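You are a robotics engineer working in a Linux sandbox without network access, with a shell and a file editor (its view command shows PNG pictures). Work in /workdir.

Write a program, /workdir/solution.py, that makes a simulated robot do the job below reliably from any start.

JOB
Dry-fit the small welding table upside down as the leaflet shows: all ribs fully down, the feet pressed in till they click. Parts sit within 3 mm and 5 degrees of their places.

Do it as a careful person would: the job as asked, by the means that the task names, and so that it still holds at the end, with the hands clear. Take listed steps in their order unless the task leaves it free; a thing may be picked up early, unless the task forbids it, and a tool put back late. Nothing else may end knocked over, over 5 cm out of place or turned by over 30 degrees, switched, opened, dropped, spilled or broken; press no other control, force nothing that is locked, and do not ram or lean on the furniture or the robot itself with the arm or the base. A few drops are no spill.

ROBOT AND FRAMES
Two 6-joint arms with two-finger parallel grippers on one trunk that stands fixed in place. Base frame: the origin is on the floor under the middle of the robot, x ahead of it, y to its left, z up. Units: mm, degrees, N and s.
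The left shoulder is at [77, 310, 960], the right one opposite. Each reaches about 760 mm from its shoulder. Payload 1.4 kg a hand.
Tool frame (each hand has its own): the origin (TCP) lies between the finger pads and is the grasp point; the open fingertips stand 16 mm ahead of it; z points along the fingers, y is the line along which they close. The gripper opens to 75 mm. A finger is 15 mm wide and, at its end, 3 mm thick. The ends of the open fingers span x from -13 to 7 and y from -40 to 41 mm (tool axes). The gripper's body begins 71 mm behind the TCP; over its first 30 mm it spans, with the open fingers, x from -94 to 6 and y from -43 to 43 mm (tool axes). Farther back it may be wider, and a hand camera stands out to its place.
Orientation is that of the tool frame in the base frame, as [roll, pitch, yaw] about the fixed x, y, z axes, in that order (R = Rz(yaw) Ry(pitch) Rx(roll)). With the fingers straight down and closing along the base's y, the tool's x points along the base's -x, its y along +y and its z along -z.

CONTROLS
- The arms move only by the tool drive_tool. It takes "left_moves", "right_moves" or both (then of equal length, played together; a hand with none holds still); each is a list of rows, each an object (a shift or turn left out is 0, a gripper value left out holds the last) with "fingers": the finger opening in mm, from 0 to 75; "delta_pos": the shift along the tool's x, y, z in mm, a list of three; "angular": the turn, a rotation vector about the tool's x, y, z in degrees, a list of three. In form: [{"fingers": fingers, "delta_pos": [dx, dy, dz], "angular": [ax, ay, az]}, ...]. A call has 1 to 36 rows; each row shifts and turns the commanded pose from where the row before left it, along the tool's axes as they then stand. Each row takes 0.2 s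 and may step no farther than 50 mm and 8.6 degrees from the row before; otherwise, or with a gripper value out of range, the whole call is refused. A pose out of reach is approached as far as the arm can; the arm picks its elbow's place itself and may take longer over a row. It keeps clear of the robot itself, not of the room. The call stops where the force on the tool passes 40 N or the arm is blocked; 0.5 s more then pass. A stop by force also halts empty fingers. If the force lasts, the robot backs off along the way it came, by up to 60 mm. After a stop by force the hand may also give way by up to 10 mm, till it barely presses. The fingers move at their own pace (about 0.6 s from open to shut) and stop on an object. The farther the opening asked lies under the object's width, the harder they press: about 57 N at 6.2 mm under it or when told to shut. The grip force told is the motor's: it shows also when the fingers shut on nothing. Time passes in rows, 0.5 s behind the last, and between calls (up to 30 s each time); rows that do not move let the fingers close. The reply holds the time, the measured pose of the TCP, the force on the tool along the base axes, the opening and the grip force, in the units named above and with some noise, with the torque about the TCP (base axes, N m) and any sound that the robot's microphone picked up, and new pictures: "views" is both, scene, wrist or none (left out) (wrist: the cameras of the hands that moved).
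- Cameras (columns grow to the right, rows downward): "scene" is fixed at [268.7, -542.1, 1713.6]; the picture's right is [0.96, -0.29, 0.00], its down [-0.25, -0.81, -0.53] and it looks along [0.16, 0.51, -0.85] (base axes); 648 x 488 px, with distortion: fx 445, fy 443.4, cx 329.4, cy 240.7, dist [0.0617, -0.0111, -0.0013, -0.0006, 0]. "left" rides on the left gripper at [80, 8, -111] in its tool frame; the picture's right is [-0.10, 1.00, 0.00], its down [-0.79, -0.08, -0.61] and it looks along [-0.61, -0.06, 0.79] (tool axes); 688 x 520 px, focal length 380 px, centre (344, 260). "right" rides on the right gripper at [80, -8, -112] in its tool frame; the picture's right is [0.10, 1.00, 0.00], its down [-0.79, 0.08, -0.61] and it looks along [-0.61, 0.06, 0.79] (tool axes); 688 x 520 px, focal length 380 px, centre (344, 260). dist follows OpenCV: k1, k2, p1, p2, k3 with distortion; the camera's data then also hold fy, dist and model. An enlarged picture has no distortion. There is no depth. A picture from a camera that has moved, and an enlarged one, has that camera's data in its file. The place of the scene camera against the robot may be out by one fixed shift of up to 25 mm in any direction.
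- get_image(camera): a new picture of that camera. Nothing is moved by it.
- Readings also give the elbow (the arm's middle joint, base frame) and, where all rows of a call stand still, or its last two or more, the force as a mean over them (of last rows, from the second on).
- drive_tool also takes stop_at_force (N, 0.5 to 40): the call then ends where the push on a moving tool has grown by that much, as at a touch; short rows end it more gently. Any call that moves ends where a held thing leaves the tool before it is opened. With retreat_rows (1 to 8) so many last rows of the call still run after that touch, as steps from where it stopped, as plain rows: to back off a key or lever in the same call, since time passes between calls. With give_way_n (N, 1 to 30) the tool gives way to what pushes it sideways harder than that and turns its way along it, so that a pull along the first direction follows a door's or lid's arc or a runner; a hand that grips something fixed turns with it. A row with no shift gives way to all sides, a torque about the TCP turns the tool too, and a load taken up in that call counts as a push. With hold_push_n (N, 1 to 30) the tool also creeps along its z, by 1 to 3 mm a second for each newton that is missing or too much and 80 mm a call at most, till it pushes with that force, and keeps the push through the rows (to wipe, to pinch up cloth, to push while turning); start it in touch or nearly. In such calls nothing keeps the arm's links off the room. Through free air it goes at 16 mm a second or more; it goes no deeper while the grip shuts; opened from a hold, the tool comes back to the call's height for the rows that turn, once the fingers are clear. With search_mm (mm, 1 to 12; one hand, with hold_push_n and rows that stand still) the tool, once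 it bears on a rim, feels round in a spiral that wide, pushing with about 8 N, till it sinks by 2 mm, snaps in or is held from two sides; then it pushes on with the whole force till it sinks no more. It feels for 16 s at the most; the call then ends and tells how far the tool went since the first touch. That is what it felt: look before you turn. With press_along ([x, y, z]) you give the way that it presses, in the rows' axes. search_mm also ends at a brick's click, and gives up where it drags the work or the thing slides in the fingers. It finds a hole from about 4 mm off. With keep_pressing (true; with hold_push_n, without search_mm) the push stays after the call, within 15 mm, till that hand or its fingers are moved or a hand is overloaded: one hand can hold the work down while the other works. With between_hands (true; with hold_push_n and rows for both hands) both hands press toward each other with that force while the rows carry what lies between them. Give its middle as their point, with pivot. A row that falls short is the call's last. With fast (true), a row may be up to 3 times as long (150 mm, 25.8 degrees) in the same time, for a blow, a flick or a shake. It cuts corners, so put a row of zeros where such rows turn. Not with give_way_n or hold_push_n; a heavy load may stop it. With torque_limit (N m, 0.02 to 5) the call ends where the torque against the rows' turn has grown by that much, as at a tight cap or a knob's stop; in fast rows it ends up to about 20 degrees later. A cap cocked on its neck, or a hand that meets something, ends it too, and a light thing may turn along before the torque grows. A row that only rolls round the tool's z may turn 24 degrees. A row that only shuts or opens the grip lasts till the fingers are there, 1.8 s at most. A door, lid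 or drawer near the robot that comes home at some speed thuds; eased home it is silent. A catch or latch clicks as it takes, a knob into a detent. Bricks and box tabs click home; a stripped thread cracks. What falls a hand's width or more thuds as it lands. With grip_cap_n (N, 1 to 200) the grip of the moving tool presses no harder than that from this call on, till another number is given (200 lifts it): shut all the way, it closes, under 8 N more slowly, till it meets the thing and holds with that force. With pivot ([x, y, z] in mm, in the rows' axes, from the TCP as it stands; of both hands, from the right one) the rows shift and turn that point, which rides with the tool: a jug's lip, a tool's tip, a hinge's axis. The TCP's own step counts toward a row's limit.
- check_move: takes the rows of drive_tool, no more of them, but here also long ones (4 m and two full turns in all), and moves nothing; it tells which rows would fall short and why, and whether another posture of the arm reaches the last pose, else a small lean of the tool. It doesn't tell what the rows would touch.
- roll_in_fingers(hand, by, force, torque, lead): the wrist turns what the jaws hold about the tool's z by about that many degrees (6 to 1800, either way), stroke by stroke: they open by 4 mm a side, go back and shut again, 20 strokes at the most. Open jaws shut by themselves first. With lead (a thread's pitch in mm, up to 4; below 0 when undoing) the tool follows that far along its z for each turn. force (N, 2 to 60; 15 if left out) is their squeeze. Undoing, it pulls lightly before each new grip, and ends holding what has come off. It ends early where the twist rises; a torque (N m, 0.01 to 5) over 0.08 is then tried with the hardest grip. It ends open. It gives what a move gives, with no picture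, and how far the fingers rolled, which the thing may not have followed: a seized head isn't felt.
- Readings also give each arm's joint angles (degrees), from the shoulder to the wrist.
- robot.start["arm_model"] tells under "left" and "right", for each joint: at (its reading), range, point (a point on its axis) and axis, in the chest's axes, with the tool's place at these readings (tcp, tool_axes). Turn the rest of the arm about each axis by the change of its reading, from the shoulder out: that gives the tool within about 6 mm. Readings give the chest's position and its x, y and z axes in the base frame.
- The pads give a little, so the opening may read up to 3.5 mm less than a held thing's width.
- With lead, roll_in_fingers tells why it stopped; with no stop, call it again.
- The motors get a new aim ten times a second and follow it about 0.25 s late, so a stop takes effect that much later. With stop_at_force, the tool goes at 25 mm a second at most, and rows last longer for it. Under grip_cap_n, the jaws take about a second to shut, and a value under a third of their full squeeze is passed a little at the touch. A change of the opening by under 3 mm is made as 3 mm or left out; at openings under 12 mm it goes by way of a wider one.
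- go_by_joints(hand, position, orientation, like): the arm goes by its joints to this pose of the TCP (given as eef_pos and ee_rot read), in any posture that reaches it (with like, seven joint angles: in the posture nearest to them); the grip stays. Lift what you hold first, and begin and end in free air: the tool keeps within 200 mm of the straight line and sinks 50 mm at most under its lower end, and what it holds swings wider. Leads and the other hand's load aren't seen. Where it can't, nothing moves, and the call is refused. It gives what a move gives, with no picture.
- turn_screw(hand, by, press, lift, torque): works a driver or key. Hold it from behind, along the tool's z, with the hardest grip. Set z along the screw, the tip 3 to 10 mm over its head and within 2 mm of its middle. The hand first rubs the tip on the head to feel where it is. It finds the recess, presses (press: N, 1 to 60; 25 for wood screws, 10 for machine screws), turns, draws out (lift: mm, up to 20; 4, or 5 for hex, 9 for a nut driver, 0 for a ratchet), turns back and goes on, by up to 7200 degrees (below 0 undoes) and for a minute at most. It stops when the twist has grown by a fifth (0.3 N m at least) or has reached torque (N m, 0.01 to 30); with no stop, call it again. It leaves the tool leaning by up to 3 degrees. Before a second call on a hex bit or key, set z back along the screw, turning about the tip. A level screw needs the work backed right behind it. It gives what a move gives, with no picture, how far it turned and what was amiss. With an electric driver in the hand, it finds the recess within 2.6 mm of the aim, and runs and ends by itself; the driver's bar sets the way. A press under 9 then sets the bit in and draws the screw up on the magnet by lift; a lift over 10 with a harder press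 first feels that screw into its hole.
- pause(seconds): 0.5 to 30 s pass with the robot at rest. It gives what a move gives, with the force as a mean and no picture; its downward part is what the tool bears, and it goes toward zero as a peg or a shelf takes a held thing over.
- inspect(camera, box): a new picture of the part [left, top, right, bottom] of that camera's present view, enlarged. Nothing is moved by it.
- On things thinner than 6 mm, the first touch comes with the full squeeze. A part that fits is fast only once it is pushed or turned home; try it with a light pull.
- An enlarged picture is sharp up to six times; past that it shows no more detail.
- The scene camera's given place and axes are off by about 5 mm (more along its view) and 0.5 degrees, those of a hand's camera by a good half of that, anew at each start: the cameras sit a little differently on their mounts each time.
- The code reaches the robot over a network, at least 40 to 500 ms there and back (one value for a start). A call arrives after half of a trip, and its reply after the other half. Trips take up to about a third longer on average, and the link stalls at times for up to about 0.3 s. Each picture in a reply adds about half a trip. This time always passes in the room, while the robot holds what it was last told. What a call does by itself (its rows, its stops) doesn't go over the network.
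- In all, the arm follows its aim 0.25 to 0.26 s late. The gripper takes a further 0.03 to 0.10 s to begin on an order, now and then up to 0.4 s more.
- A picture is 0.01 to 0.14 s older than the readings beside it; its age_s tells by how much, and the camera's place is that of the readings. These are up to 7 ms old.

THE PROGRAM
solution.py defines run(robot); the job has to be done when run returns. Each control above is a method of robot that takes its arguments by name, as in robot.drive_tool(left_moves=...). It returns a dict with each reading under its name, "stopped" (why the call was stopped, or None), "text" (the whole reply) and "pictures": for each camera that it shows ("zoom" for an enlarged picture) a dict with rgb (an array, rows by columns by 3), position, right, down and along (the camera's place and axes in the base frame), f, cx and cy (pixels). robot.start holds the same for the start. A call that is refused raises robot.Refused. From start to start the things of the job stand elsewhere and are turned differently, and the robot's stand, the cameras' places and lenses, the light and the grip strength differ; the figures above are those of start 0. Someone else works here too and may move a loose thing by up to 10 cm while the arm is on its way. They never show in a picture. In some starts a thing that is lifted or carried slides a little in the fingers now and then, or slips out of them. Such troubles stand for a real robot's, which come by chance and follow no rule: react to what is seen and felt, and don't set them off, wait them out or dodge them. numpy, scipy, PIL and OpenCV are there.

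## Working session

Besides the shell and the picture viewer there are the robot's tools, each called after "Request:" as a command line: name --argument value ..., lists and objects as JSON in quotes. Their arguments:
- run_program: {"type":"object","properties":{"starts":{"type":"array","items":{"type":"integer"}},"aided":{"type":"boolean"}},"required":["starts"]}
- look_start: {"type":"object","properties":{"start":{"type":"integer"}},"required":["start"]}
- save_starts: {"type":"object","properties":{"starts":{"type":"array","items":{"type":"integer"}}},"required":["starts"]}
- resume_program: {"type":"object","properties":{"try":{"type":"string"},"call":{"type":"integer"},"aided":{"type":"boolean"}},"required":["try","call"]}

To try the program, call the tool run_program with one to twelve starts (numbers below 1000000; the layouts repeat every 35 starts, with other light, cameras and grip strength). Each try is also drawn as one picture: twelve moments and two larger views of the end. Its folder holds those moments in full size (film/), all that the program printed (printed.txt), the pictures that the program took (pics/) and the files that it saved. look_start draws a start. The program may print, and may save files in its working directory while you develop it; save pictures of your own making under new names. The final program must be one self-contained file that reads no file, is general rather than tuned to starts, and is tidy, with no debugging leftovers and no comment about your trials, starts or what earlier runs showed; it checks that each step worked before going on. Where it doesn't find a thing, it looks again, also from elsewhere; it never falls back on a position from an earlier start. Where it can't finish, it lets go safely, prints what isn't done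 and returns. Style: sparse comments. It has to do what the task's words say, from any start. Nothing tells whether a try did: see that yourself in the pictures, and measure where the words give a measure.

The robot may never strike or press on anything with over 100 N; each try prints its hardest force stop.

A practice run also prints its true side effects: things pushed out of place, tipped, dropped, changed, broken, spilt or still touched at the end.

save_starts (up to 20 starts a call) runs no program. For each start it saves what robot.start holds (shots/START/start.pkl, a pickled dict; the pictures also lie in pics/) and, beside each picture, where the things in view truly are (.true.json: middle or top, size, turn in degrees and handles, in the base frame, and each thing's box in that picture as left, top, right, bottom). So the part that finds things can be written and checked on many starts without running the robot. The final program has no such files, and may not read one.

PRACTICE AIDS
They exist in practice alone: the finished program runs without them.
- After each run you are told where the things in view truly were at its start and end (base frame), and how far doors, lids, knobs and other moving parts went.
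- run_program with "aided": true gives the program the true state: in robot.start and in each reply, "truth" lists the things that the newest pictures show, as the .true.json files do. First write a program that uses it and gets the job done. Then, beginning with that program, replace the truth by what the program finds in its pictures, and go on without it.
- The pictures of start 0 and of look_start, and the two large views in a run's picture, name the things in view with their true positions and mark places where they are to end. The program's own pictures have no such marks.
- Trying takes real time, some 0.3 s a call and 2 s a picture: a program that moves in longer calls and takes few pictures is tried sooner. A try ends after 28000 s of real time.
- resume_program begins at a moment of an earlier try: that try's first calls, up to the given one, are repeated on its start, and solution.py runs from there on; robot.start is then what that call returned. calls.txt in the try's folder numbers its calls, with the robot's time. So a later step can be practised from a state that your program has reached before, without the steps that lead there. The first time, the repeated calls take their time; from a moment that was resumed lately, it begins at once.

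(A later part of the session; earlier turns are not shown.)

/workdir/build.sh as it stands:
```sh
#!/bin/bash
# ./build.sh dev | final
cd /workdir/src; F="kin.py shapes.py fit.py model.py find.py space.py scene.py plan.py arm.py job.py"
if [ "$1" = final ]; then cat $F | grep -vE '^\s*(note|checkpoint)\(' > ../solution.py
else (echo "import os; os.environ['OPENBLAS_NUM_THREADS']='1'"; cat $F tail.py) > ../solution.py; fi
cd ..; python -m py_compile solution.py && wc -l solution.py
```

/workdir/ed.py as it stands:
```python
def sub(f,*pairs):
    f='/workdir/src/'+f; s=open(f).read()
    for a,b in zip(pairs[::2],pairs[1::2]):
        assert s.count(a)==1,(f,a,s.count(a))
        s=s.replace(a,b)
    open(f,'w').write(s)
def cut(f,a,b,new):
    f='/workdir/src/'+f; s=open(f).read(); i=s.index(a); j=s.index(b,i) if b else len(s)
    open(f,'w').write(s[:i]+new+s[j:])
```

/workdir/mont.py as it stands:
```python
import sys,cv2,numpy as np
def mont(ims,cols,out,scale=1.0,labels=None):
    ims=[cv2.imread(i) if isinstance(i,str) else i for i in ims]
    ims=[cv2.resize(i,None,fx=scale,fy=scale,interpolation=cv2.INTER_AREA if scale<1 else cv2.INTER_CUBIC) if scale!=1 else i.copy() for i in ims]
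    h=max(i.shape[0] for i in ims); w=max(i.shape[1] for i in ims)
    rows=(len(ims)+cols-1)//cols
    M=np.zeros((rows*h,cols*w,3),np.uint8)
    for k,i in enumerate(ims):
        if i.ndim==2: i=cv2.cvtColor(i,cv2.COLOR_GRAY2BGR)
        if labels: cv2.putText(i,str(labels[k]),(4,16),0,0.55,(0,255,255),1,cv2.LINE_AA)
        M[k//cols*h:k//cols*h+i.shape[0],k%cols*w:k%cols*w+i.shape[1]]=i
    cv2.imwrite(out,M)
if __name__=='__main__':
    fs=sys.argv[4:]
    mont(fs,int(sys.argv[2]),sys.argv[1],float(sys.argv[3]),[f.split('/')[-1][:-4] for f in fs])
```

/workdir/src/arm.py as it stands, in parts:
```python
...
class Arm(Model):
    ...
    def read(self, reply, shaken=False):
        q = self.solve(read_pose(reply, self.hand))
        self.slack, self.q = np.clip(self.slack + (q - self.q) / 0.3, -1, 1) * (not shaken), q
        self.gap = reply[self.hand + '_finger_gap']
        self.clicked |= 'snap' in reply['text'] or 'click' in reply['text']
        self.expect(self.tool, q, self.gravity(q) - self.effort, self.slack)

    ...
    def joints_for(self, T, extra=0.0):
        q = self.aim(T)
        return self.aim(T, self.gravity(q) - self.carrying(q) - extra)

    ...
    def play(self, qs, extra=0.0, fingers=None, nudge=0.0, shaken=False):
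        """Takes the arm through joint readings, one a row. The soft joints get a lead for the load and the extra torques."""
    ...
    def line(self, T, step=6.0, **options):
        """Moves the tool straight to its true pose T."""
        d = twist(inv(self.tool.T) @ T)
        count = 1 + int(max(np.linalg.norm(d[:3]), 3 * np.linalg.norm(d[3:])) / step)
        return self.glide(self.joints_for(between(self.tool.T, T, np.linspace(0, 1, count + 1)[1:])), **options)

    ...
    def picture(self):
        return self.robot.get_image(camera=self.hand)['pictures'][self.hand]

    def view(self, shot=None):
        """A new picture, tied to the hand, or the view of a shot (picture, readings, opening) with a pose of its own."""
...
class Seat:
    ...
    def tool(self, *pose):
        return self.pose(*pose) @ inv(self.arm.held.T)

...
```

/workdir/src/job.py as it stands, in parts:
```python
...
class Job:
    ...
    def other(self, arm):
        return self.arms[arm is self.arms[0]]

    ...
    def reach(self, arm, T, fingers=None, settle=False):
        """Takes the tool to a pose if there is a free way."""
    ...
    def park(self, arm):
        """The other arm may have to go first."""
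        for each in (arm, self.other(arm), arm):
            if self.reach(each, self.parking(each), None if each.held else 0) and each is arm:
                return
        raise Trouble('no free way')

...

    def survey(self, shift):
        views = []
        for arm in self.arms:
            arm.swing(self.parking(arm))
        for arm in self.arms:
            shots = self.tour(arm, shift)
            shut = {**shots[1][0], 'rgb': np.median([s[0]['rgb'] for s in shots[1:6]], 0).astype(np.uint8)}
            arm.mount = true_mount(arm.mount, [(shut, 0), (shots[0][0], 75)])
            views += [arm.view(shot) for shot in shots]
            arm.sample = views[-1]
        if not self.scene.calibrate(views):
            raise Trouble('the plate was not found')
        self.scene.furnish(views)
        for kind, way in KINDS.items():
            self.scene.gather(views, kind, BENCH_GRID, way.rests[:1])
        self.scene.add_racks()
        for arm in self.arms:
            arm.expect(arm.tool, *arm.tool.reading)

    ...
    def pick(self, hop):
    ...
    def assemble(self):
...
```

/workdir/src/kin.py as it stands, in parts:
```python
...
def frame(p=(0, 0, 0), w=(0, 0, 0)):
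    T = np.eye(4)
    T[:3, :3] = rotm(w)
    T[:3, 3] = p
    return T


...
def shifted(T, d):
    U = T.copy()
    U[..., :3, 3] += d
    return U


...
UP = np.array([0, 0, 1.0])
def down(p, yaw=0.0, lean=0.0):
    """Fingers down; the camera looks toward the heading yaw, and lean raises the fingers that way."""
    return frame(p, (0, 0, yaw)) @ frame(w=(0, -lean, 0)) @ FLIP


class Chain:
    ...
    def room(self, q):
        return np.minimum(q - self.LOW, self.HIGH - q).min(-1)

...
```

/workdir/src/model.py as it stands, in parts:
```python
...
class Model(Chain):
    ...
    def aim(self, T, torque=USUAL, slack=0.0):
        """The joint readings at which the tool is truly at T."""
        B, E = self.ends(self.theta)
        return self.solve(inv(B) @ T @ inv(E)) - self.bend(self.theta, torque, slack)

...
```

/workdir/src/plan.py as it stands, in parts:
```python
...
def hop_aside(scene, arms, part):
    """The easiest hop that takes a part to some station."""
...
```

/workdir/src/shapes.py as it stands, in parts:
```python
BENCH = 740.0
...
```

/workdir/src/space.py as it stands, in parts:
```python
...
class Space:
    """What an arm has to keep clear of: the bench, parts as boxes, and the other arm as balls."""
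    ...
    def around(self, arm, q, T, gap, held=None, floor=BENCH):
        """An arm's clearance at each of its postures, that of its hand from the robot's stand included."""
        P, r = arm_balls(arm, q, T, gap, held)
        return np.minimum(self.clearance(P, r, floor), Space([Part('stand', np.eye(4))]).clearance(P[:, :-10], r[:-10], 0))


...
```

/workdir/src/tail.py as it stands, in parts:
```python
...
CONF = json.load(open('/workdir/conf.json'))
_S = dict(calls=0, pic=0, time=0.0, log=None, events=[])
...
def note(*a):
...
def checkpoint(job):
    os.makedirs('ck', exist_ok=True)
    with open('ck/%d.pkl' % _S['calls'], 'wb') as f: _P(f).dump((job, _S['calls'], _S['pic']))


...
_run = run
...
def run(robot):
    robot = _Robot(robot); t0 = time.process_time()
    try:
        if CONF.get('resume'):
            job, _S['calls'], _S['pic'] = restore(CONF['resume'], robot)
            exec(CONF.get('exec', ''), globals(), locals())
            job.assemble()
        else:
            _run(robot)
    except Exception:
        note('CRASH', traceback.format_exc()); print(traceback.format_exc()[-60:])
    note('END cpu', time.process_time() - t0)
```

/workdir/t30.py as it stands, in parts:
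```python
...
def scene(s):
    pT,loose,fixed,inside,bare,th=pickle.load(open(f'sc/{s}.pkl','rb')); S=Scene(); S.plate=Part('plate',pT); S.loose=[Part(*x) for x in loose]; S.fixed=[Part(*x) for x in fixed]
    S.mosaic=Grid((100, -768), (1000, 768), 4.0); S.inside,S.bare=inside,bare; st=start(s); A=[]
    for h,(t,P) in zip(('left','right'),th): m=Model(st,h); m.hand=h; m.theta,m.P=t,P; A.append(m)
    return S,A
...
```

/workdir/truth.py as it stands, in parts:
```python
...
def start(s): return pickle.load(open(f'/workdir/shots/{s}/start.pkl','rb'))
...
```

Request:
run_program --starts '[35,39,40,41,43,44,45,46]'

```text
start 35: the program ran to its end; ended at 802 s after 346 calls; force stops 0; side effects: none; picture: runs/027_start35/film.png
truly, at the start (base frame, mm): slotted table plate middle [494.0, -7.0, 743.0], turned -159.0 degrees; long tabbed rib middle [504.0, 297.0, 773.0], turned -3.0 degrees; long tabbed rib middle [502.0, 261.0, 773.0], turned -3.0 degrees; long tabbed rib middle [500.0, 225.0, 773.0], turned -3.0 degrees; long tabbed rib middle [498.0, 189.0, 773.0], turned -3.0 degrees; short cross rib middle [567.0, -210.0, 770.0], turned -1.0 degrees; short cross rib middle [567.0, -246.0, 770.0], turned -1.0 degrees; short cross rib middle [566.0, -282.0, 770.0], turned -1.0 degrees; short cross rib middle [566.0, -318.0, 770.0], turned -1.0 degrees; short cross rib middle [566.0, -354.0, 770.0], turned -1.0 degrees; short cross rib middle [565.0, -390.0, 770.0], turned -1.0 degrees; square tube leg middle [540.0, 405.0, 800.0], turned -153.0 degrees; square tube leg middle [402.0, 399.0, 800.0], turned 58.0 degrees; square tube leg middle [448.0, 510.0, 800.0], turned 64.0 degrees; square tube leg middle [390.0, 496.0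, 800.0], turned 113.0 degrees; push-in foot middle [343.0, -293.0, 752.0], turned -155.0 degrees
truly, at the end (base frame, mm): slotted table plate middle [436.0, -5.0, 743.0], turned 157.0 degrees; long tabbed rib middle [455.0, 40.0, 765.0], turned -23.0 degrees; long tabbed rib middle [469.0, 73.0, 765.0], turned -23.0 degrees; long tabbed rib middle [416.0, -50.0, 765.0], turned -23.0 degrees; long tabbed rib middle [402.0, -83.0, 765.0], turned -23.0 degrees; short cross rib middle [567.0, -210.0, 770.0], turned -1.0 degrees; short cross rib middle [560.0, -58.0, 768.0], turned 67.0 degrees; short cross rib middle [466.0, -18.0, 768.0], turned 67.0 degrees; short cross rib middle [405.0, 8.0, 768.0], turned 67.0 degrees; short cross rib middle [527.0, -44.0, 768.0], turned 67.0 degrees; short cross rib middle [558.0, -404.0, 768.0], turned 4.0 degrees; square tube leg middle [540.0, 405.0, 800.0], turned -153.0 degrees; square tube leg middle [402.0, 399.0, 800.0], turned 58.0 degrees; square tube leg middle [448.0, 510.0, 800.0], turned 64.0 degrees; square tube leg middle [390.0, 496.0, 800.0], turned 113.0 degrees; push-in foot middle [343.0, -293.0, 752.0], turned -155.0 degrees
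<run_path>.Lost: <<run_path>.Part object at 0x7f28cdee1b50>

start 39: the program ran to its end; ended at 1582 s after 608 calls; force stops 0; side effects: none; picture: runs/027_start39/film.png
truly, at the start (base frame, mm): slotted table plate middle [494.0, -72.0, 743.0], turned 177.0 degrees; long tabbed rib middle [455.0, 216.0, 773.0], turned 0.0 degrees; long tabbed rib middle [455.0, 180.0, 773.0], turned 0.0 degrees; long tabbed rib middle [455.0, 144.0, 773.0], turned 0.0 degrees; long tabbed rib middle [455.0, 108.0, 773.0], turned 0.0 degrees; short cross rib middle [430.0, -296.0, 770.0], turned 2.0 degrees; short cross rib middle [431.0, -332.0, 770.0], turned 2.0 degrees; short cross rib middle [432.0, -368.0, 770.0], turned 2.0 degrees; short cross rib middle [434.0, -404.0, 770.0], turned 2.0 degrees; short cross rib middle [435.0, -440.0, 770.0], turned 2.0 degrees; short cross rib middle [436.0, -476.0, 770.0], turned 2.0 degrees; square tube leg middle [313.0, 286.0, 800.0], turned -13.0 degrees; square tube leg middle [533.0, 355.0, 800.0], turned -132.0 degrees; square tube leg middle [715.0, 167.0, 800.0], turned 160.0 degrees; square tube leg middle [696.0, 279.0, 800.0], turned -135.0 degrees; push-in foot middle [392.0, -232.0, 752.0], turned -98.0 degrees
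truly, at the end (base frame, mm): slotted table plate middle [378.0, -33.0, 743.0], turned 176.0 degrees; long tabbed rib middle [375.0, -82.0, 765.0], turned -4.0 degrees; long tabbed rib middle [373.0, -118.0, 765.0], turned -4.0 degrees; long tabbed rib middle [381.0, 16.0, 765.0], turned -4.0 degrees; long tabbed rib middle [383.0, 52.0, 765.0], turned -4.0 degrees; short cross rib middle [411.0, -35.0, 768.0], turned 86.0 degrees; short cross rib middle [345.0, -31.0, 768.0], turned 86.0 degrees; short cross rib middle [513.0, -42.0, 768.0], turned 86.0 degrees; short cross rib middle [477.0, -39.0, 768.0], turned 86.0 degrees; short cross rib middle [279.0, -27.0, 768.0], turned 87.0 degrees; short cross rib middle [243.0, -25.0, 768.0], turned 86.0 degrees; square tube leg middle [491.0, -108.0, 806.0], turned -94.0 degrees; square tube leg middle [499.0, 26.0, 806.0], turned 176.0 degrees; square tube leg middle [257.0, -93.0, 806.0], turned 87.0 degrees; square tube leg middle [265.0, 41.0, 806.0], turned 87.0 degrees; push-in foot middle [491.0, -108.0, 866.0], turned -94.0 degrees

start 40: the program ran to its end; ended at 1645 s after 622 calls; force stops 0; side effects: none; picture: runs/027_start40/film.png
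truly, at the start (base frame, mm): slotted table plate middle [540.0, 7.0, 743.0], turned 38.0 degrees; long tabbed rib middle [465.0, 335.0, 773.0], turned -2.0 degrees; long tabbed rib middle [464.0, 300.0, 773.0], turned -2.0 degrees; long tabbed rib middle [462.0, 264.0, 773.0], turned -2.0 degrees; long tabbed rib middle [461.0, 228.0, 773.0], turned -2.0 degrees; short cross rib middle [566.0, -242.0, 770.0], turned 8.0 degrees; short cross rib middle [571.0, -277.0, 770.0], turned 8.0 degrees; short cross rib middle [575.0, -313.0, 770.0], turned 8.0 degrees; short cross rib middle [580.0, -349.0, 770.0], turned 8.0 degrees; short cross rib middle [585.0, -384.0, 770.0], turned 8.0 degrees; short cross rib middle [590.0, -420.0, 770.0], turned 8.0 degrees; square tube leg middle [592.0, 417.0, 800.0], turned -130.0 degrees; square tube leg middle [776.0, 294.0, 800.0], turned 97.0 degrees; square tube leg middle [502.0, 446.0, 800.0], turned 15.0 degrees; square tube leg middle [709.0, 399.0, 800.0], turned 153.0 degrees; push-in foot middle [324.0, 136.0, 752.0], turned -30.0 degrees
truly, at the end (base frame, mm): slotted table plate middle [419.0, -18.0, 743.0], turned -5.0 degrees; long tabbed rib middle [426.0, 67.0, 765.0], turned -5.0 degrees; long tabbed rib middle [423.0, 31.0, 765.0], turned -5.0 degrees; long tabbed rib middle [415.0, -67.0, 765.0], turned -5.0 degrees; long tabbed rib middle [412.0, -103.0, 765.0], turned -5.0 degrees; short cross rib middle [452.0, -21.0, 768.0], turned 85.0 degrees; short cross rib middle [386.0, -15.0, 768.0], turned 85.0 degrees; short cross rib middle [554.0, -29.0, 768.0], turned 85.0 degrees; short cross rib middle [518.0, -26.0, 768.0], turned 85.0 degrees; short cross rib middle [321.0, -10.0, 768.0], turned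 85.0 degrees; short cross rib middle [284.0, -7.0, 768.0], turned 85.0 degrees; square tube leg middle [531.0, -94.0, 806.0], turned 175.0 degrees; square tube leg middle [296.0, -76.0, 806.0], turned 85.0 degrees; square tube leg middle [541.0, 40.0, 806.0], turned -5.0 degrees; square tube leg middle [307.0, 58.0, 806.0], turned 86.0 degrees; push-in foot middle [541.0, 40.0, 866.0], turned 86.0 degrees

start 41: the program ran to its end; ended at 1775 s after 659 calls; force stops 0; side effects: none; picture: runs/027_start41/film.png
truly, at the start (base frame, mm): slotted table plate middle [567.0, 2.0, 743.0], turned -94.0 degrees; long tabbed rib middle [547.0, 316.0, 773.0], turned -2.0 degrees; long tabbed rib middle [546.0, 281.0, 773.0], turned -2.0 degrees; long tabbed rib middle [545.0, 245.0, 773.0], turned -2.0 degrees; long tabbed rib middle [544.0, 209.0, 773.0], turned -2.0 degrees; short cross rib middle [551.0, -197.0, 770.0], turned 3.0 degrees; short cross rib middle [553.0, -233.0, 770.0], turned 3.0 degrees; short cross rib middle [555.0, -269.0, 770.0], turned 3.0 degrees; short cross rib middle [557.0, -305.0, 770.0], turned 3.0 degrees; short cross rib middle [558.0, -341.0, 770.0], turned 3.0 degrees; short cross rib middle [560.0, -377.0, 770.0], turned 3.0 degrees; square tube leg middle [399.0, 98.0, 800.0], turned -36.0 degrees; square tube leg middle [533.0, 371.0, 800.0], turned -53.0 degrees; square tube leg middle [502.0, 558.0, 800.0], turned -23.0 degrees; square tube leg middle [790.0, 236.0, 800.0], turned -150.0 degrees; push-in foot middle [510.0, -487.0, 752.0], turned -57.0 degrees
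truly, at the end (base frame, mm): slotted table plate middle [442.0, -24.0, 743.0], turned -79.0 degrees; long tabbed rib middle [358.0, -39.0, 765.0], turned -79.0 degrees; long tabbed rib middle [525.0, -8.0, 765.0], turned -79.0 degrees; long tabbed rib middle [490.0, -14.0, 765.0], turned -79.0 degrees; long tabbed rib middle [393.0, -32.0, 765.0], turned -79.0 degrees; short cross rib middle [460.0, -121.0, 768.0], turned 11.0 degrees; short cross rib middle [466.0, -156.0, 768.0], turned 11.0 degrees; short cross rib middle [448.0, -56.0, 768.0], turned 11.0 degrees; short cross rib middle [436.0, 9.0, 768.0], turned 11.0 degrees; short cross rib middle [423.0, 74.0, 768.0], turned 11.0 degrees; short cross rib middle [417.0, 109.0, 768.0], turned 11.0 degrees; square tube leg middle [486.0, 104.0, 806.0], turned 10.0 degrees; square tube leg middle [529.0, -126.0, 806.0], turned -170.0 degrees; square tube leg middle [397.0, -151.0, 806.0], turned -169.0 degrees; square tube leg middle [790.0, 236.0, 800.0], turned -150.0 degrees; push-in foot middle [510.0, -487.0, 752.0], turned -57.0 degrees
h')
<run_path>.Trouble: a part or its place is out of reach

start 43: the program ran to its end; ended at 639 s after 278 calls; force stops 0; side effects: none; picture: runs/027_start43/film.png
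truly, at the start (base frame, mm): slotted table plate middle [436.0, -41.0, 743.0], turned 18.0 degrees; long tabbed rib middle [386.0, 296.0, 773.0], turned 3.0 degrees; long tabbed rib middle [388.0, 260.0, 773.0], turned 3.0 degrees; long tabbed rib middle [390.0, 224.0, 773.0], turned 3.0 degrees; long tabbed rib middle [392.0, 188.0, 773.0], turned 3.0 degrees; short cross rib middle [384.0, -252.0, 770.0], turned 36.0 degrees; short cross rib middle [405.0, -282.0, 770.0], turned 36.0 degrees; short cross rib middle [426.0, -311.0, 770.0], turned 36.0 degrees; short cross rib middle [447.0, -340.0, 770.0], turned 36.0 degrees; short cross rib middle [468.0, -369.0, 770.0], turned 36.0 degrees; short cross rib middle [489.0, -398.0, 770.0], turned 36.0 degrees; square tube leg middle [461.0, 367.0, 800.0], turned 104.0 degrees; square tube leg middle [376.0, 421.0, 800.0], turned -174.0 degrees; square tube leg middle [257.0, 135.0, 800.0], turned 40.0 degrees; square tube leg middle [361.0, 358.0, 800.0], turned 56.0 degrees; push-in foot middle [205.0, -472.0, 752.0], turned -93.0 degrees
truly, at the end (base frame, mm): slotted table plate middle [330.0, -33.0, 743.0], turned 17.0 degrees; long tabbed rib middle [495.0, 408.0, 742.0], turned -64.0 degrees; long tabbed rib middle [344.0, -80.0, 765.0], turned 17.0 degrees; long tabbed rib middle [355.0, -114.0, 765.0], turned 17.0 degrees; long tabbed rib middle [315.0, 14.0, 765.0], turned 17.0 degrees; short cross rib middle [384.0, -252.0, 770.0], turned 36.0 degrees; short cross rib middle [405.0, -282.0, 770.0], turned 36.0 degrees; short cross rib middle [426.0, -311.0, 770.0], turned 36.0 degrees; short cross rib middle [447.0, -340.0, 770.0], turned 36.0 degrees; short cross rib middle [468.0, -369.0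, 770.0], turned 36.0 degrees; short cross rib middle [489.0, -398.0, 770.0], turned 36.0 degrees; square tube leg middle [461.0, 367.0, 800.0], turned 104.0 degrees; square tube leg middle [376.0, 421.0, 800.0], turned -174.0 degrees; square tube leg middle [257.0, 135.0, 800.0], turned 40.0 degrees; square tube leg middle [361.0, 358.0, 800.0], turned 56.0 degrees; push-in foot middle [205.0, -472.0, 752.0], turned -93.0 degrees
<run_path>.Lost: <<run_path>.Part object at 0x7f961a2dd040>

start 44: the program ran to its end; ended at 1596 s after 629 calls; force stops 0; side effects: none; picture: runs/027_start44/film.png
truly, at the start (base frame, mm): slotted table plate middle [442.0, -16.0, 743.0], turned -85.0 degrees; long tabbed rib middle [408.0, 301.0, 773.0], turned 8.0 degrees; long tabbed rib middle [413.0, 266.0, 773.0], turned 8.0 degrees; long tabbed rib middle [418.0, 230.0, 773.0], turned 8.0 degrees; long tabbed rib middle [423.0, 194.0, 773.0], turned 8.0 degrees; short cross rib middle [460.0, -210.0, 770.0], turned 0.0 degrees; short cross rib middle [460.0, -246.0, 770.0], turned 0.0 degrees; short cross rib middle [460.0, -282.0, 770.0], turned 0.0 degrees; short cross rib middle [460.0, -318.0, 770.0], turned 0.0 degrees; short cross rib middle [460.0, -354.0, 770.0], turned 0.0 degrees; short cross rib middle [460.0, -390.0, 770.0], turned 0.0 degrees; square tube leg middle [564.0, 388.0, 800.0], turned 43.0 degrees; square tube leg middle [214.0, 291.0, 800.0], turned -109.0 degrees; square tube leg middle [390.0, 481.0, 800.0], turned 64.0 degrees; square tube leg middle [257.0, 435.0, 800.0], turned 138.0 degrees; push-in foot middle [302.0, -408.0, 752.0], turned 12.0 degrees
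truly, at the end (base frame, mm): slotted table plate middle [440.0, -16.0, 743.0], turned -85.0 degrees; long tabbed rib middle [391.0, -19.0, 765.0], turned -85.0 degrees; long tabbed rib middle [355.0, -22.0, 765.0], turned -85.0 degrees; long tabbed rib middle [489.0, -11.0, 765.0], turned -85.0 degrees; long tabbed rib middle [524.0, -9.0, 765.0], turned -85.0 degrees; short cross rib middle [450.0, -150.0, 768.0], turned 5.0 degrees; short cross rib middle [437.0, 17.0, 768.0], turned 5.0 degrees; short cross rib middle [442.0, -49.0, 768.0], turned 5.0 degrees; short cross rib middle [447.0, -114.0, 768.0], turned 5.0 degrees; short cross rib middle [431.0, 83.0, 768.0], turned 5.0 degrees; short cross rib middle [428.0, 119.0, 768.0], turned 5.0 degrees; square tube leg middle [516.0, -127.0, 806.0], turned -85.0 degrees; square tube leg middle [363.0, 96.0, 806.0], turned 95.0 degrees; square tube leg middle [382.0, -138.0, 806.0], turned -85.0 degrees; square tube leg middle [497.0, 107.0, 806.0], turned -175.0 degrees; push-in foot middle [516.0, -127.0, 866.0], turned 94.0 degrees

start 45: the program ran to its end; ended at 1411 s after 571 calls; force stops 0; side effects: none; picture: runs/027_start45/film.png
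truly, at the start (base frame, mm): slotted table plate middle [444.0, -46.0, 743.0], turned -6.0 degrees; long tabbed rib middle [444.0, 307.0, 773.0], turned -1.0 degrees; long tabbed rib middle [444.0, 271.0, 773.0], turned -1.0 degrees; long tabbed rib middle [443.0, 235.0, 773.0], turned -1.0 degrees; long tabbed rib middle [443.0, 199.0, 773.0], turned -1.0 degrees; short cross rib middle [552.0, -241.0, 770.0], turned -14.0 degrees; short cross rib middle [543.0, -276.0, 770.0], turned -14.0 degrees; short cross rib middle [535.0, -311.0, 770.0], turned -14.0 degrees; short cross rib middle [526.0, -346.0, 770.0], turned -14.0 degrees; short cross rib middle [517.0, -381.0, 770.0], turned -14.0 degrees; short cross rib middle [508.0, -416.0, 770.0], turned -14.0 degrees; square tube leg middle [281.0, 386.0, 800.0], turned -78.0 degrees; square tube leg middle [407.0, 138.0, 800.0], turned 43.0 degrees; square tube leg middle [494.0, 125.0, 800.0], turned -97.0 degrees; square tube leg middle [494.0, 411.0, 800.0], turned -156.0 degrees; push-in foot middle [319.0, -368.0, 752.0], turned 169.0 degrees
truly, at the end (base frame, mm): slotted table plate middle [443.0, -45.0, 743.0], turned -6.0 degrees; long tabbed rib middle [453.0, 39.0, 765.0], turned -6.0 degrees; long tabbed rib middle [438.0, -94.0, 765.0], turned -6.0 degrees; long tabbed rib middle [449.0, 4.0, 765.0], turned -6.0 degrees; long tabbed rib middle [434.0, -130.0, 765.0], turned -6.0 degrees; short cross rib middle [309.0, -30.0, 768.0], turned 84.0 degrees; short cross rib middle [578.0, -61.0, 768.0], turned 84.0 degrees; short cross rib middle [345.0, -34.0, 768.0], turned 84.0 degrees; short cross rib middle [542.0, -57.0, 768.0], turned 84.0 degrees; short cross rib middle [410.0, -42.0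, 768.0], turned 84.0 degrees; short cross rib middle [476.0, -49.0, 768.0], turned 84.0 degrees; square tube leg middle [334.0, 34.0, 806.0], turned -97.0 degrees; square tube leg middle [552.0, -125.0, 806.0], turned -7.0 degrees; square tube leg middle [319.0, -99.0, 806.0], turned 173.0 degrees; square tube leg middle [567.0, 8.0, 806.0], turned 174.0 degrees; push-in foot middle [381.0, -386.0, 752.0], turned 25.0 degrees
<run_path>.Lost: <<run_path>.Part object at 0x7f6522aee0d0>

start 46: the program ran to its end; ended at 1097 s after 442 calls; force stops 0; side effects: none; picture: runs/027_start46/film.png
truly, at the start (base frame, mm): slotted table plate middle [436.0, -95.0, 743.0], turned 76.0 degrees; long tabbed rib middle [454.0, 224.0, 773.0], turned -1.0 degrees; long tabbed rib middle [453.0, 188.0, 773.0], turned -1.0 degrees; long tabbed rib middle [453.0, 152.0, 773.0], turned -1.0 degrees; long tabbed rib middle [453.0, 116.0, 773.0], turned -1.0 degrees; short cross rib middle [518.0, -316.0, 770.0], turned 10.0 degrees; short cross rib middle [524.0, -352.0, 770.0], turned 10.0 degrees; short cross rib middle [531.0, -387.0, 770.0], turned 10.0 degrees; short cross rib middle [537.0, -422.0, 770.0], turned 10.0 degrees; short cross rib middle [543.0, -458.0, 770.0], turned 10.0 degrees; short cross rib middle [550.0, -493.0, 770.0], turned 10.0 degrees; square tube leg middle [321.0, 316.0, 800.0], turned -25.0 degrees; square tube leg middle [447.0, 311.0, 800.0], turned -148.0 degrees; square tube leg middle [517.0, 329.0, 800.0], turned 141.0 degrees; square tube leg middle [629.0, 286.0, 800.0], turned 176.0 degrees; push-in foot middle [290.0, -318.0, 752.0], turned -93.0 degrees
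truly, at the end (base frame, mm): slotted table plate middle [351.0, -64.0, 743.0], turned 77.0 degrees; long tabbed rib middle [434.0, -84.0, 765.0], turned -103.0 degrees; long tabbed rib middle [399.0, -75.0, 765.0], turned -103.0 degrees; long tabbed rib middle [303.0, -53.0, 765.0], turned -103.0 degrees; long tabbed rib middle [268.0, -45.0, 765.0], turned -103.0 degrees; short cross rib middle [358.0, -32.0, 768.0], turned -13.0 degrees; short cross rib middle [343.0, -96.0, 768.0], turned -13.0 degrees; short cross rib middle [382.0, 67.0, 768.0], turned -13.0 degrees; short cross rib middle [373.0, 32.0, 768.0], turned -13.0 degrees; short cross rib middle [328.0, -161.0, 768.0], turned -13.0 degrees; short cross rib middle [320.0, -196.0, 768.0], turned -13.0 degrees; square tube leg middle [443.0, 35.0, 806.0], turned -15.0 degrees; square tube leg middle [384.0, 267.0, 755.0], turned -172.0 degrees; square tube leg middle [517.0, 329.0, 800.0], turned 141.0 degrees; square tube leg middle [629.0, 286.0, 800.0], turned 176.0 degrees; push-in foot middle [290.0, -318.0, 752.0], turned -93.0 degrees
<run_path>.Lost: <<run_path>.Part object at 0x7fb20e6c1ad0>
```

```bash
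cd /workdir && ./S 27; for s in 35 43 45 46; do echo == $s; grep -B7 -m1 'Lost' runs/027_start$s/log.txt | cut -c1-130; grep -E 'after|gather' runs/027_start$s/log.txt | tail -5 | grep gather | cut -c1-100; done; python mont.py v/m.png 2 1 runs/027_start{35,43,45,46}/film/11*.png
```

```text
35: ins 8 snap 0 hops 9 stops 0 298:Lost( 346:CRASH   346 802 END cpu 41.90
39: ins 18 snap 4 hops 18 stops 0  608 1582 END cpu 57.52
40: ins 18 snap 4 hops 19 stops 0  622 1645 END cpu 59.87
41: ins 13 snap 0 hops 13 stops 0 467:('a part or its place is out of reach') 2 515:('a part or its place is out of reach') 2 563:('a part or its place is out of reach') 2 611:('a part or its place is out of reach') 2 659:('a part or its place is out of reach') 2 659:CRASH   659 1775 END cpu 77.24
43: ins 3 snap 0 hops 5 stops 0 164:('no free way') 4 190:('no free way') 5 230:Lost( 278:CRASH   278 639 END cpu 38.50
44: ins 18 snap 4 hops 19 stops 0 443:('a part is not where it was') 4  629 1596 END cpu 66.48
45: ins 16 snap 2 hops 17 stops 0 523:Lost( 571:CRASH   571 1412 END cpu 61.41
46: ins 11 snap 0 hops 12 stops 0 394:Lost( 442:CRASH   442 1097 END cpu 50.79
== 35
290 691 go right 42 12.44
292 699 spot cross 1.00 67.03 1.00 [1.5 1.9 0.2 -0.1 -0.1 0.1] #98
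293 703   still [-1.9 -0.0 -1.3] [-0.3 0.5 0.8 3.1 -0.2 -2.7]
294 709 at grasp [-0.7 -0.3 -1.0 0.1 0.2 -0.1]
295 710 gripped 4.70 [0.3 -0.3 -0.7 -0.0 0.0 -0.2]
296 712 go right 61 17.86
297 714 REPLY drive_tool stopped in row 5 (right hand): the held thing left the tool; the commanded pose is now the measured one s
298 715 TROUBLE Lost(<<run_path>.Part object at 0x7f28cdee1b50>) 8
346 802 gather long 0 []
346 802 gather cross 1 [35.5]
346 802 gather leg 0 [23.2 23.0 20.0 17.2]
346 802 gather foot 0 [30.6 28.2 24.8 23.4 17.2 15.9 13.2 12.9 12.5 12.3 12.2 11.4 11.4 11.2]
== 43
222 522 HOP long left True 5.98 [491.6 420.8 792.6] [296.3 37.5 790.0] [0.0 0.0]
222 522 go left 52 17.52
225 533 spot long 0.99 45.34 0.99 [-0.5 0.6 -0.8 -0.8 0.5 -0.2] #77
226 537   still [0.1 0.3 -0.7] [0.7 1.7 -1.3 -0.2 1.0 2.8]
227 542 at grasp [0.1 0.1 -2.3 0.0 0.1 -0.1]
228 544 gripped 4.60 [0.1 0.3 -2.2 0.1 0.1 -0.1]
229 546 REPLY drive_tool stopped in row 8 (left hand): the held thing left the tool; the commanded pose is now the measured one st
230 547 TROUBLE Lost(<<run_path>.Part object at 0x7f961a2dd040>) 6
278 639 gather long 0 [15.9 15.4 14.8 12.5]
278 639 gather cross 0 [32.8 32.4 32.1 32.0 31.1 30.3 28.1 26.5]
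278 639 gather leg 0 [23.5 23.5 20.7 20.6 7.3]
278 639 gather foot 0 [29.2 28.3 25.3 24.1 15.6 11.4 11.3]
== 45
515 1300 go right 63 35.28
517 1308 spot foot 0.85 40.12 0.85 [0.8 1.1 -1.6 -0.1 -0.7 -0.2] #167
518 1312   still [-1.2 0.4 -0.8] [-0.3 1.4 0.7 0.9 -0.9 -1.4]
519 1318 at grasp [-0.6 0.1 0.1 -0.2 -0.1 -0.1]
520 1319 gripped 29.00 [-0.6 0.2 0.1 -0.2 -0.1 -0.0]
521 1320 go right 75 17.53
522 1324 REPLY drive_tool stopped in row 9 (right hand): the held thing left the tool; the commanded pose is now the measured one 
523 1324 TROUBLE Lost(<<run_path>.Part object at 0x7f6522aee0d0>) 8
571 1412 gather long 0 []
571 1412 gather cross 0 []
571 1412 gather leg 0 []
571 1412 gather foot 0 [22.9 16.6 15.9 14.7 14.2 13.9 12.4 11.8 11.8 11.1]
== 46
387 989 spot leg 0.98 40.70 0.95 [1.1 0.6 -0.5 0.4 -0.1 1.6] #125
388 993   still [-0.3 0.1 -0.2] [-0.1 -0.2 0.4 0.3 -0.2 0.0]
389 999 at grasp [-2.3 2.0 -3.7 0.5 0.6 -0.1]
390 1000 gripped 29.50 [-2.1 2.0 -3.7 0.5 0.6 -0.1]
391 1002 go right 28 37.84
392 1006 go left 81 23.18
393 1010 REPLY drive_tool stopped in row 11 (left hand): the held thing left the tool; the commanded pose is now the measured one 
394 1011 TROUBLE Lost(<<run_path>.Part object at 0x7fb20e6c1ad0>) 8
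442 1097 gather long 0 []
442 1097 gather cross 0 []
442 1097 gather leg 1 [21.5 21.3]
442 1097 gather foot 0 [28.3 26.5 25.7 24.0 21.3 20.1 19.2 19.1 18.5 18.1 16.4 14.7 12.9 11.7]
```

View /workdir/v/m.png

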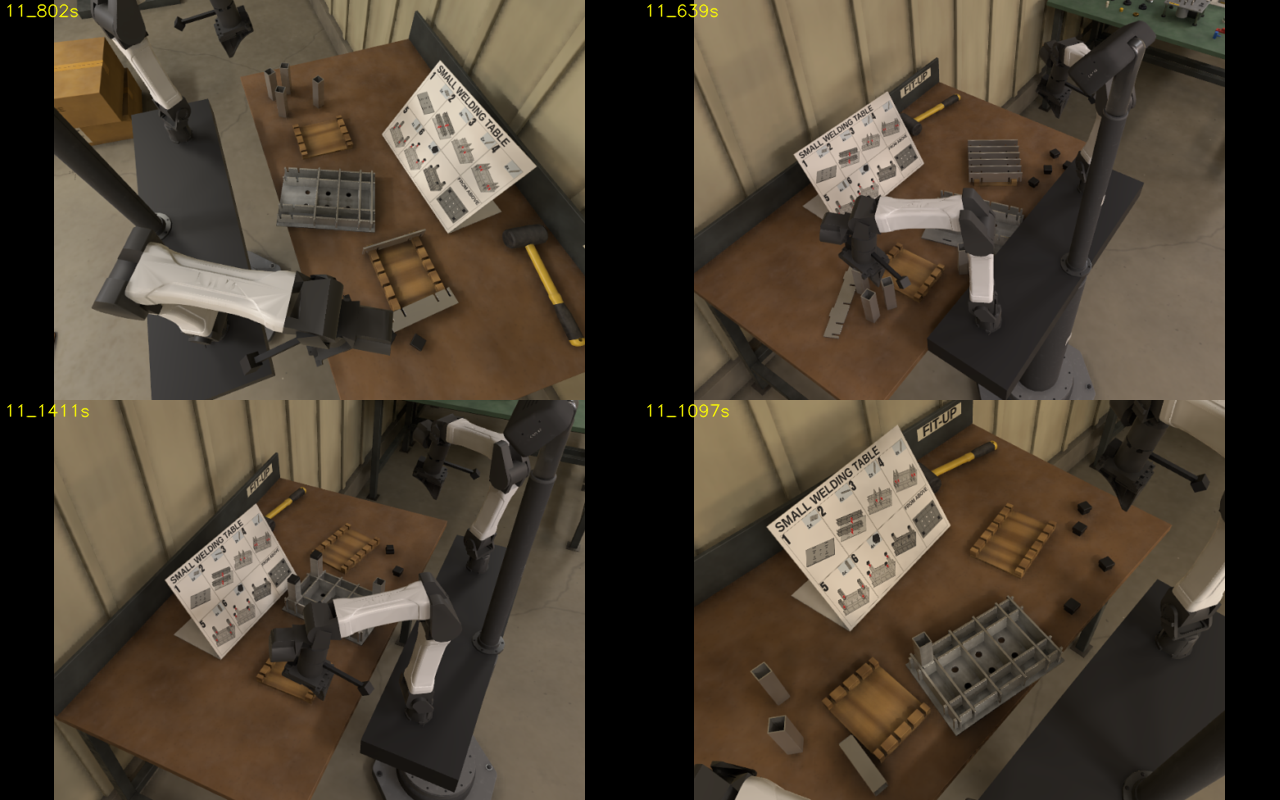

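```bash
cd /workdir && df -h . | tail -1 && du -sh runs
cat > e6.py <<'E'
from ed import *
sub('job.py', """    def survey(self, shift):""", '''    def circle(self, centre):
        """Pictures of one spot on the bench from several sides, taken by the nearer arm."""
        arm, views = self.arms[int(centre[1] < 0)], []
        poses = np.array([down((0, 0, 0), yaw, lean) for yaw in range(-150, 151, 15) for lean in (-10, 0, 10, 20, 30)])
        rays = (poses @ arm.mount)[:, :3, :3] @ (0, -0.28, 0.96)
        poses = shifted(poses, (*centre[:2], BENCH + 20) - 290 * rays - (poses @ arm.mount)[:, :3, 3])
        self.park(self.other(arm))
        q = arm.aim(poses)
        apart = np.where((arm.room(q) > 5) & (Space(self.scene.parts()).around(arm, q, poses, 0) > 25), 2 - rays[:, 2], 0)
        chosen = []
        while len(chosen) < 6 and apart.max() > 0.08:
            chosen.append(apart.argmax())
            apart = np.minimum(apart, np.linalg.norm(rays - rays[chosen[-1]], axis=1))
        for i in sorted(chosen):
            if self.reach(arm, poses[i], 0, settle=True):
                views.append(arm.view((arm.picture(), arm.tool.reading, arm.gap)))
        self.busy = arm
        return views

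    def survey(self, shift):''')
sub('tail.py', """        else:
            _run(robot)""", """        elif CONF.get('exp'):
            exec(open(CONF['exp']).read(), globals()); experiment(robot)
        else:
            _run(robot)""", """            job.assemble()
""", """            if CONF.get('exp'): exec(open(CONF['exp']).read(), globals()); experiment(robot, job)
            else: job.assemble()
""")
E
python e6.py; cat > src/exp_drop.py <<'E'
def experiment(robot, job=None):
    job = Job(robot); job.survey(0); scene = job.scene
    rng = np.random.default_rng(int(abs(robot.start['left_eef_pos'][0] * 1000 + robot.start['right_eef_pos'][1] * 77)))
    scene.missing = []
    for kind in ('long', 'cross', 'leg', 'foot', 'foot'):
        parts = [p for p in scene.loose if p.kind == kind]
        for i in rng.permutation(len(parts)):
            hop = hop_aside(scene, job.arms, parts[i])
            if hop: break
        if not hop: continue
        try:
            job.pick(hop); arm = hop.arm
            to = scene.plate.T[:3, 3] - arm.tool.T[:3, 3]; to[2] = 0; to /= np.linalg.norm(to)
            T = shifted(arm.tool.T, rng.uniform(10, 60) * UP)
            arm.line(T, step=15)
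            T = shifted(T @ frame(w=rng.normal(size=3) * 4), to * rng.uniform(0, 50) + rng.normal(size=3) * (12, 12, 0))
            qs = np.linspace(arm.q, arm.joints_for(T), 4)[1:]
            part, arm.held = arm.held, None
            arm.play(qs, fingers=60); arm.load = 0.0
        except Lost as e:
            part = e.args[0]; note('natural')
        except Trouble as e:
            note('TROUBLE', repr(e)); continue
        part.T, part.parent = part.world, None
        scene.missing.append(part)
        first = _S['pic']
        job.circle(part.T[:3, 3])
        note('DROP', kind, first + 1, _S['pic'], part.T[:3, 3])
        checkpoint(job)
    for arm in job.arms: job.park(arm)
    checkpoint(job)
E
./build.sh dev; echo '{"exp": "/workdir/src/exp_drop.py"}' > conf.json
```

```text
/dev/vda        252G  6.7G   75G   9% /
5.0G	runs
1957 solution.py
```

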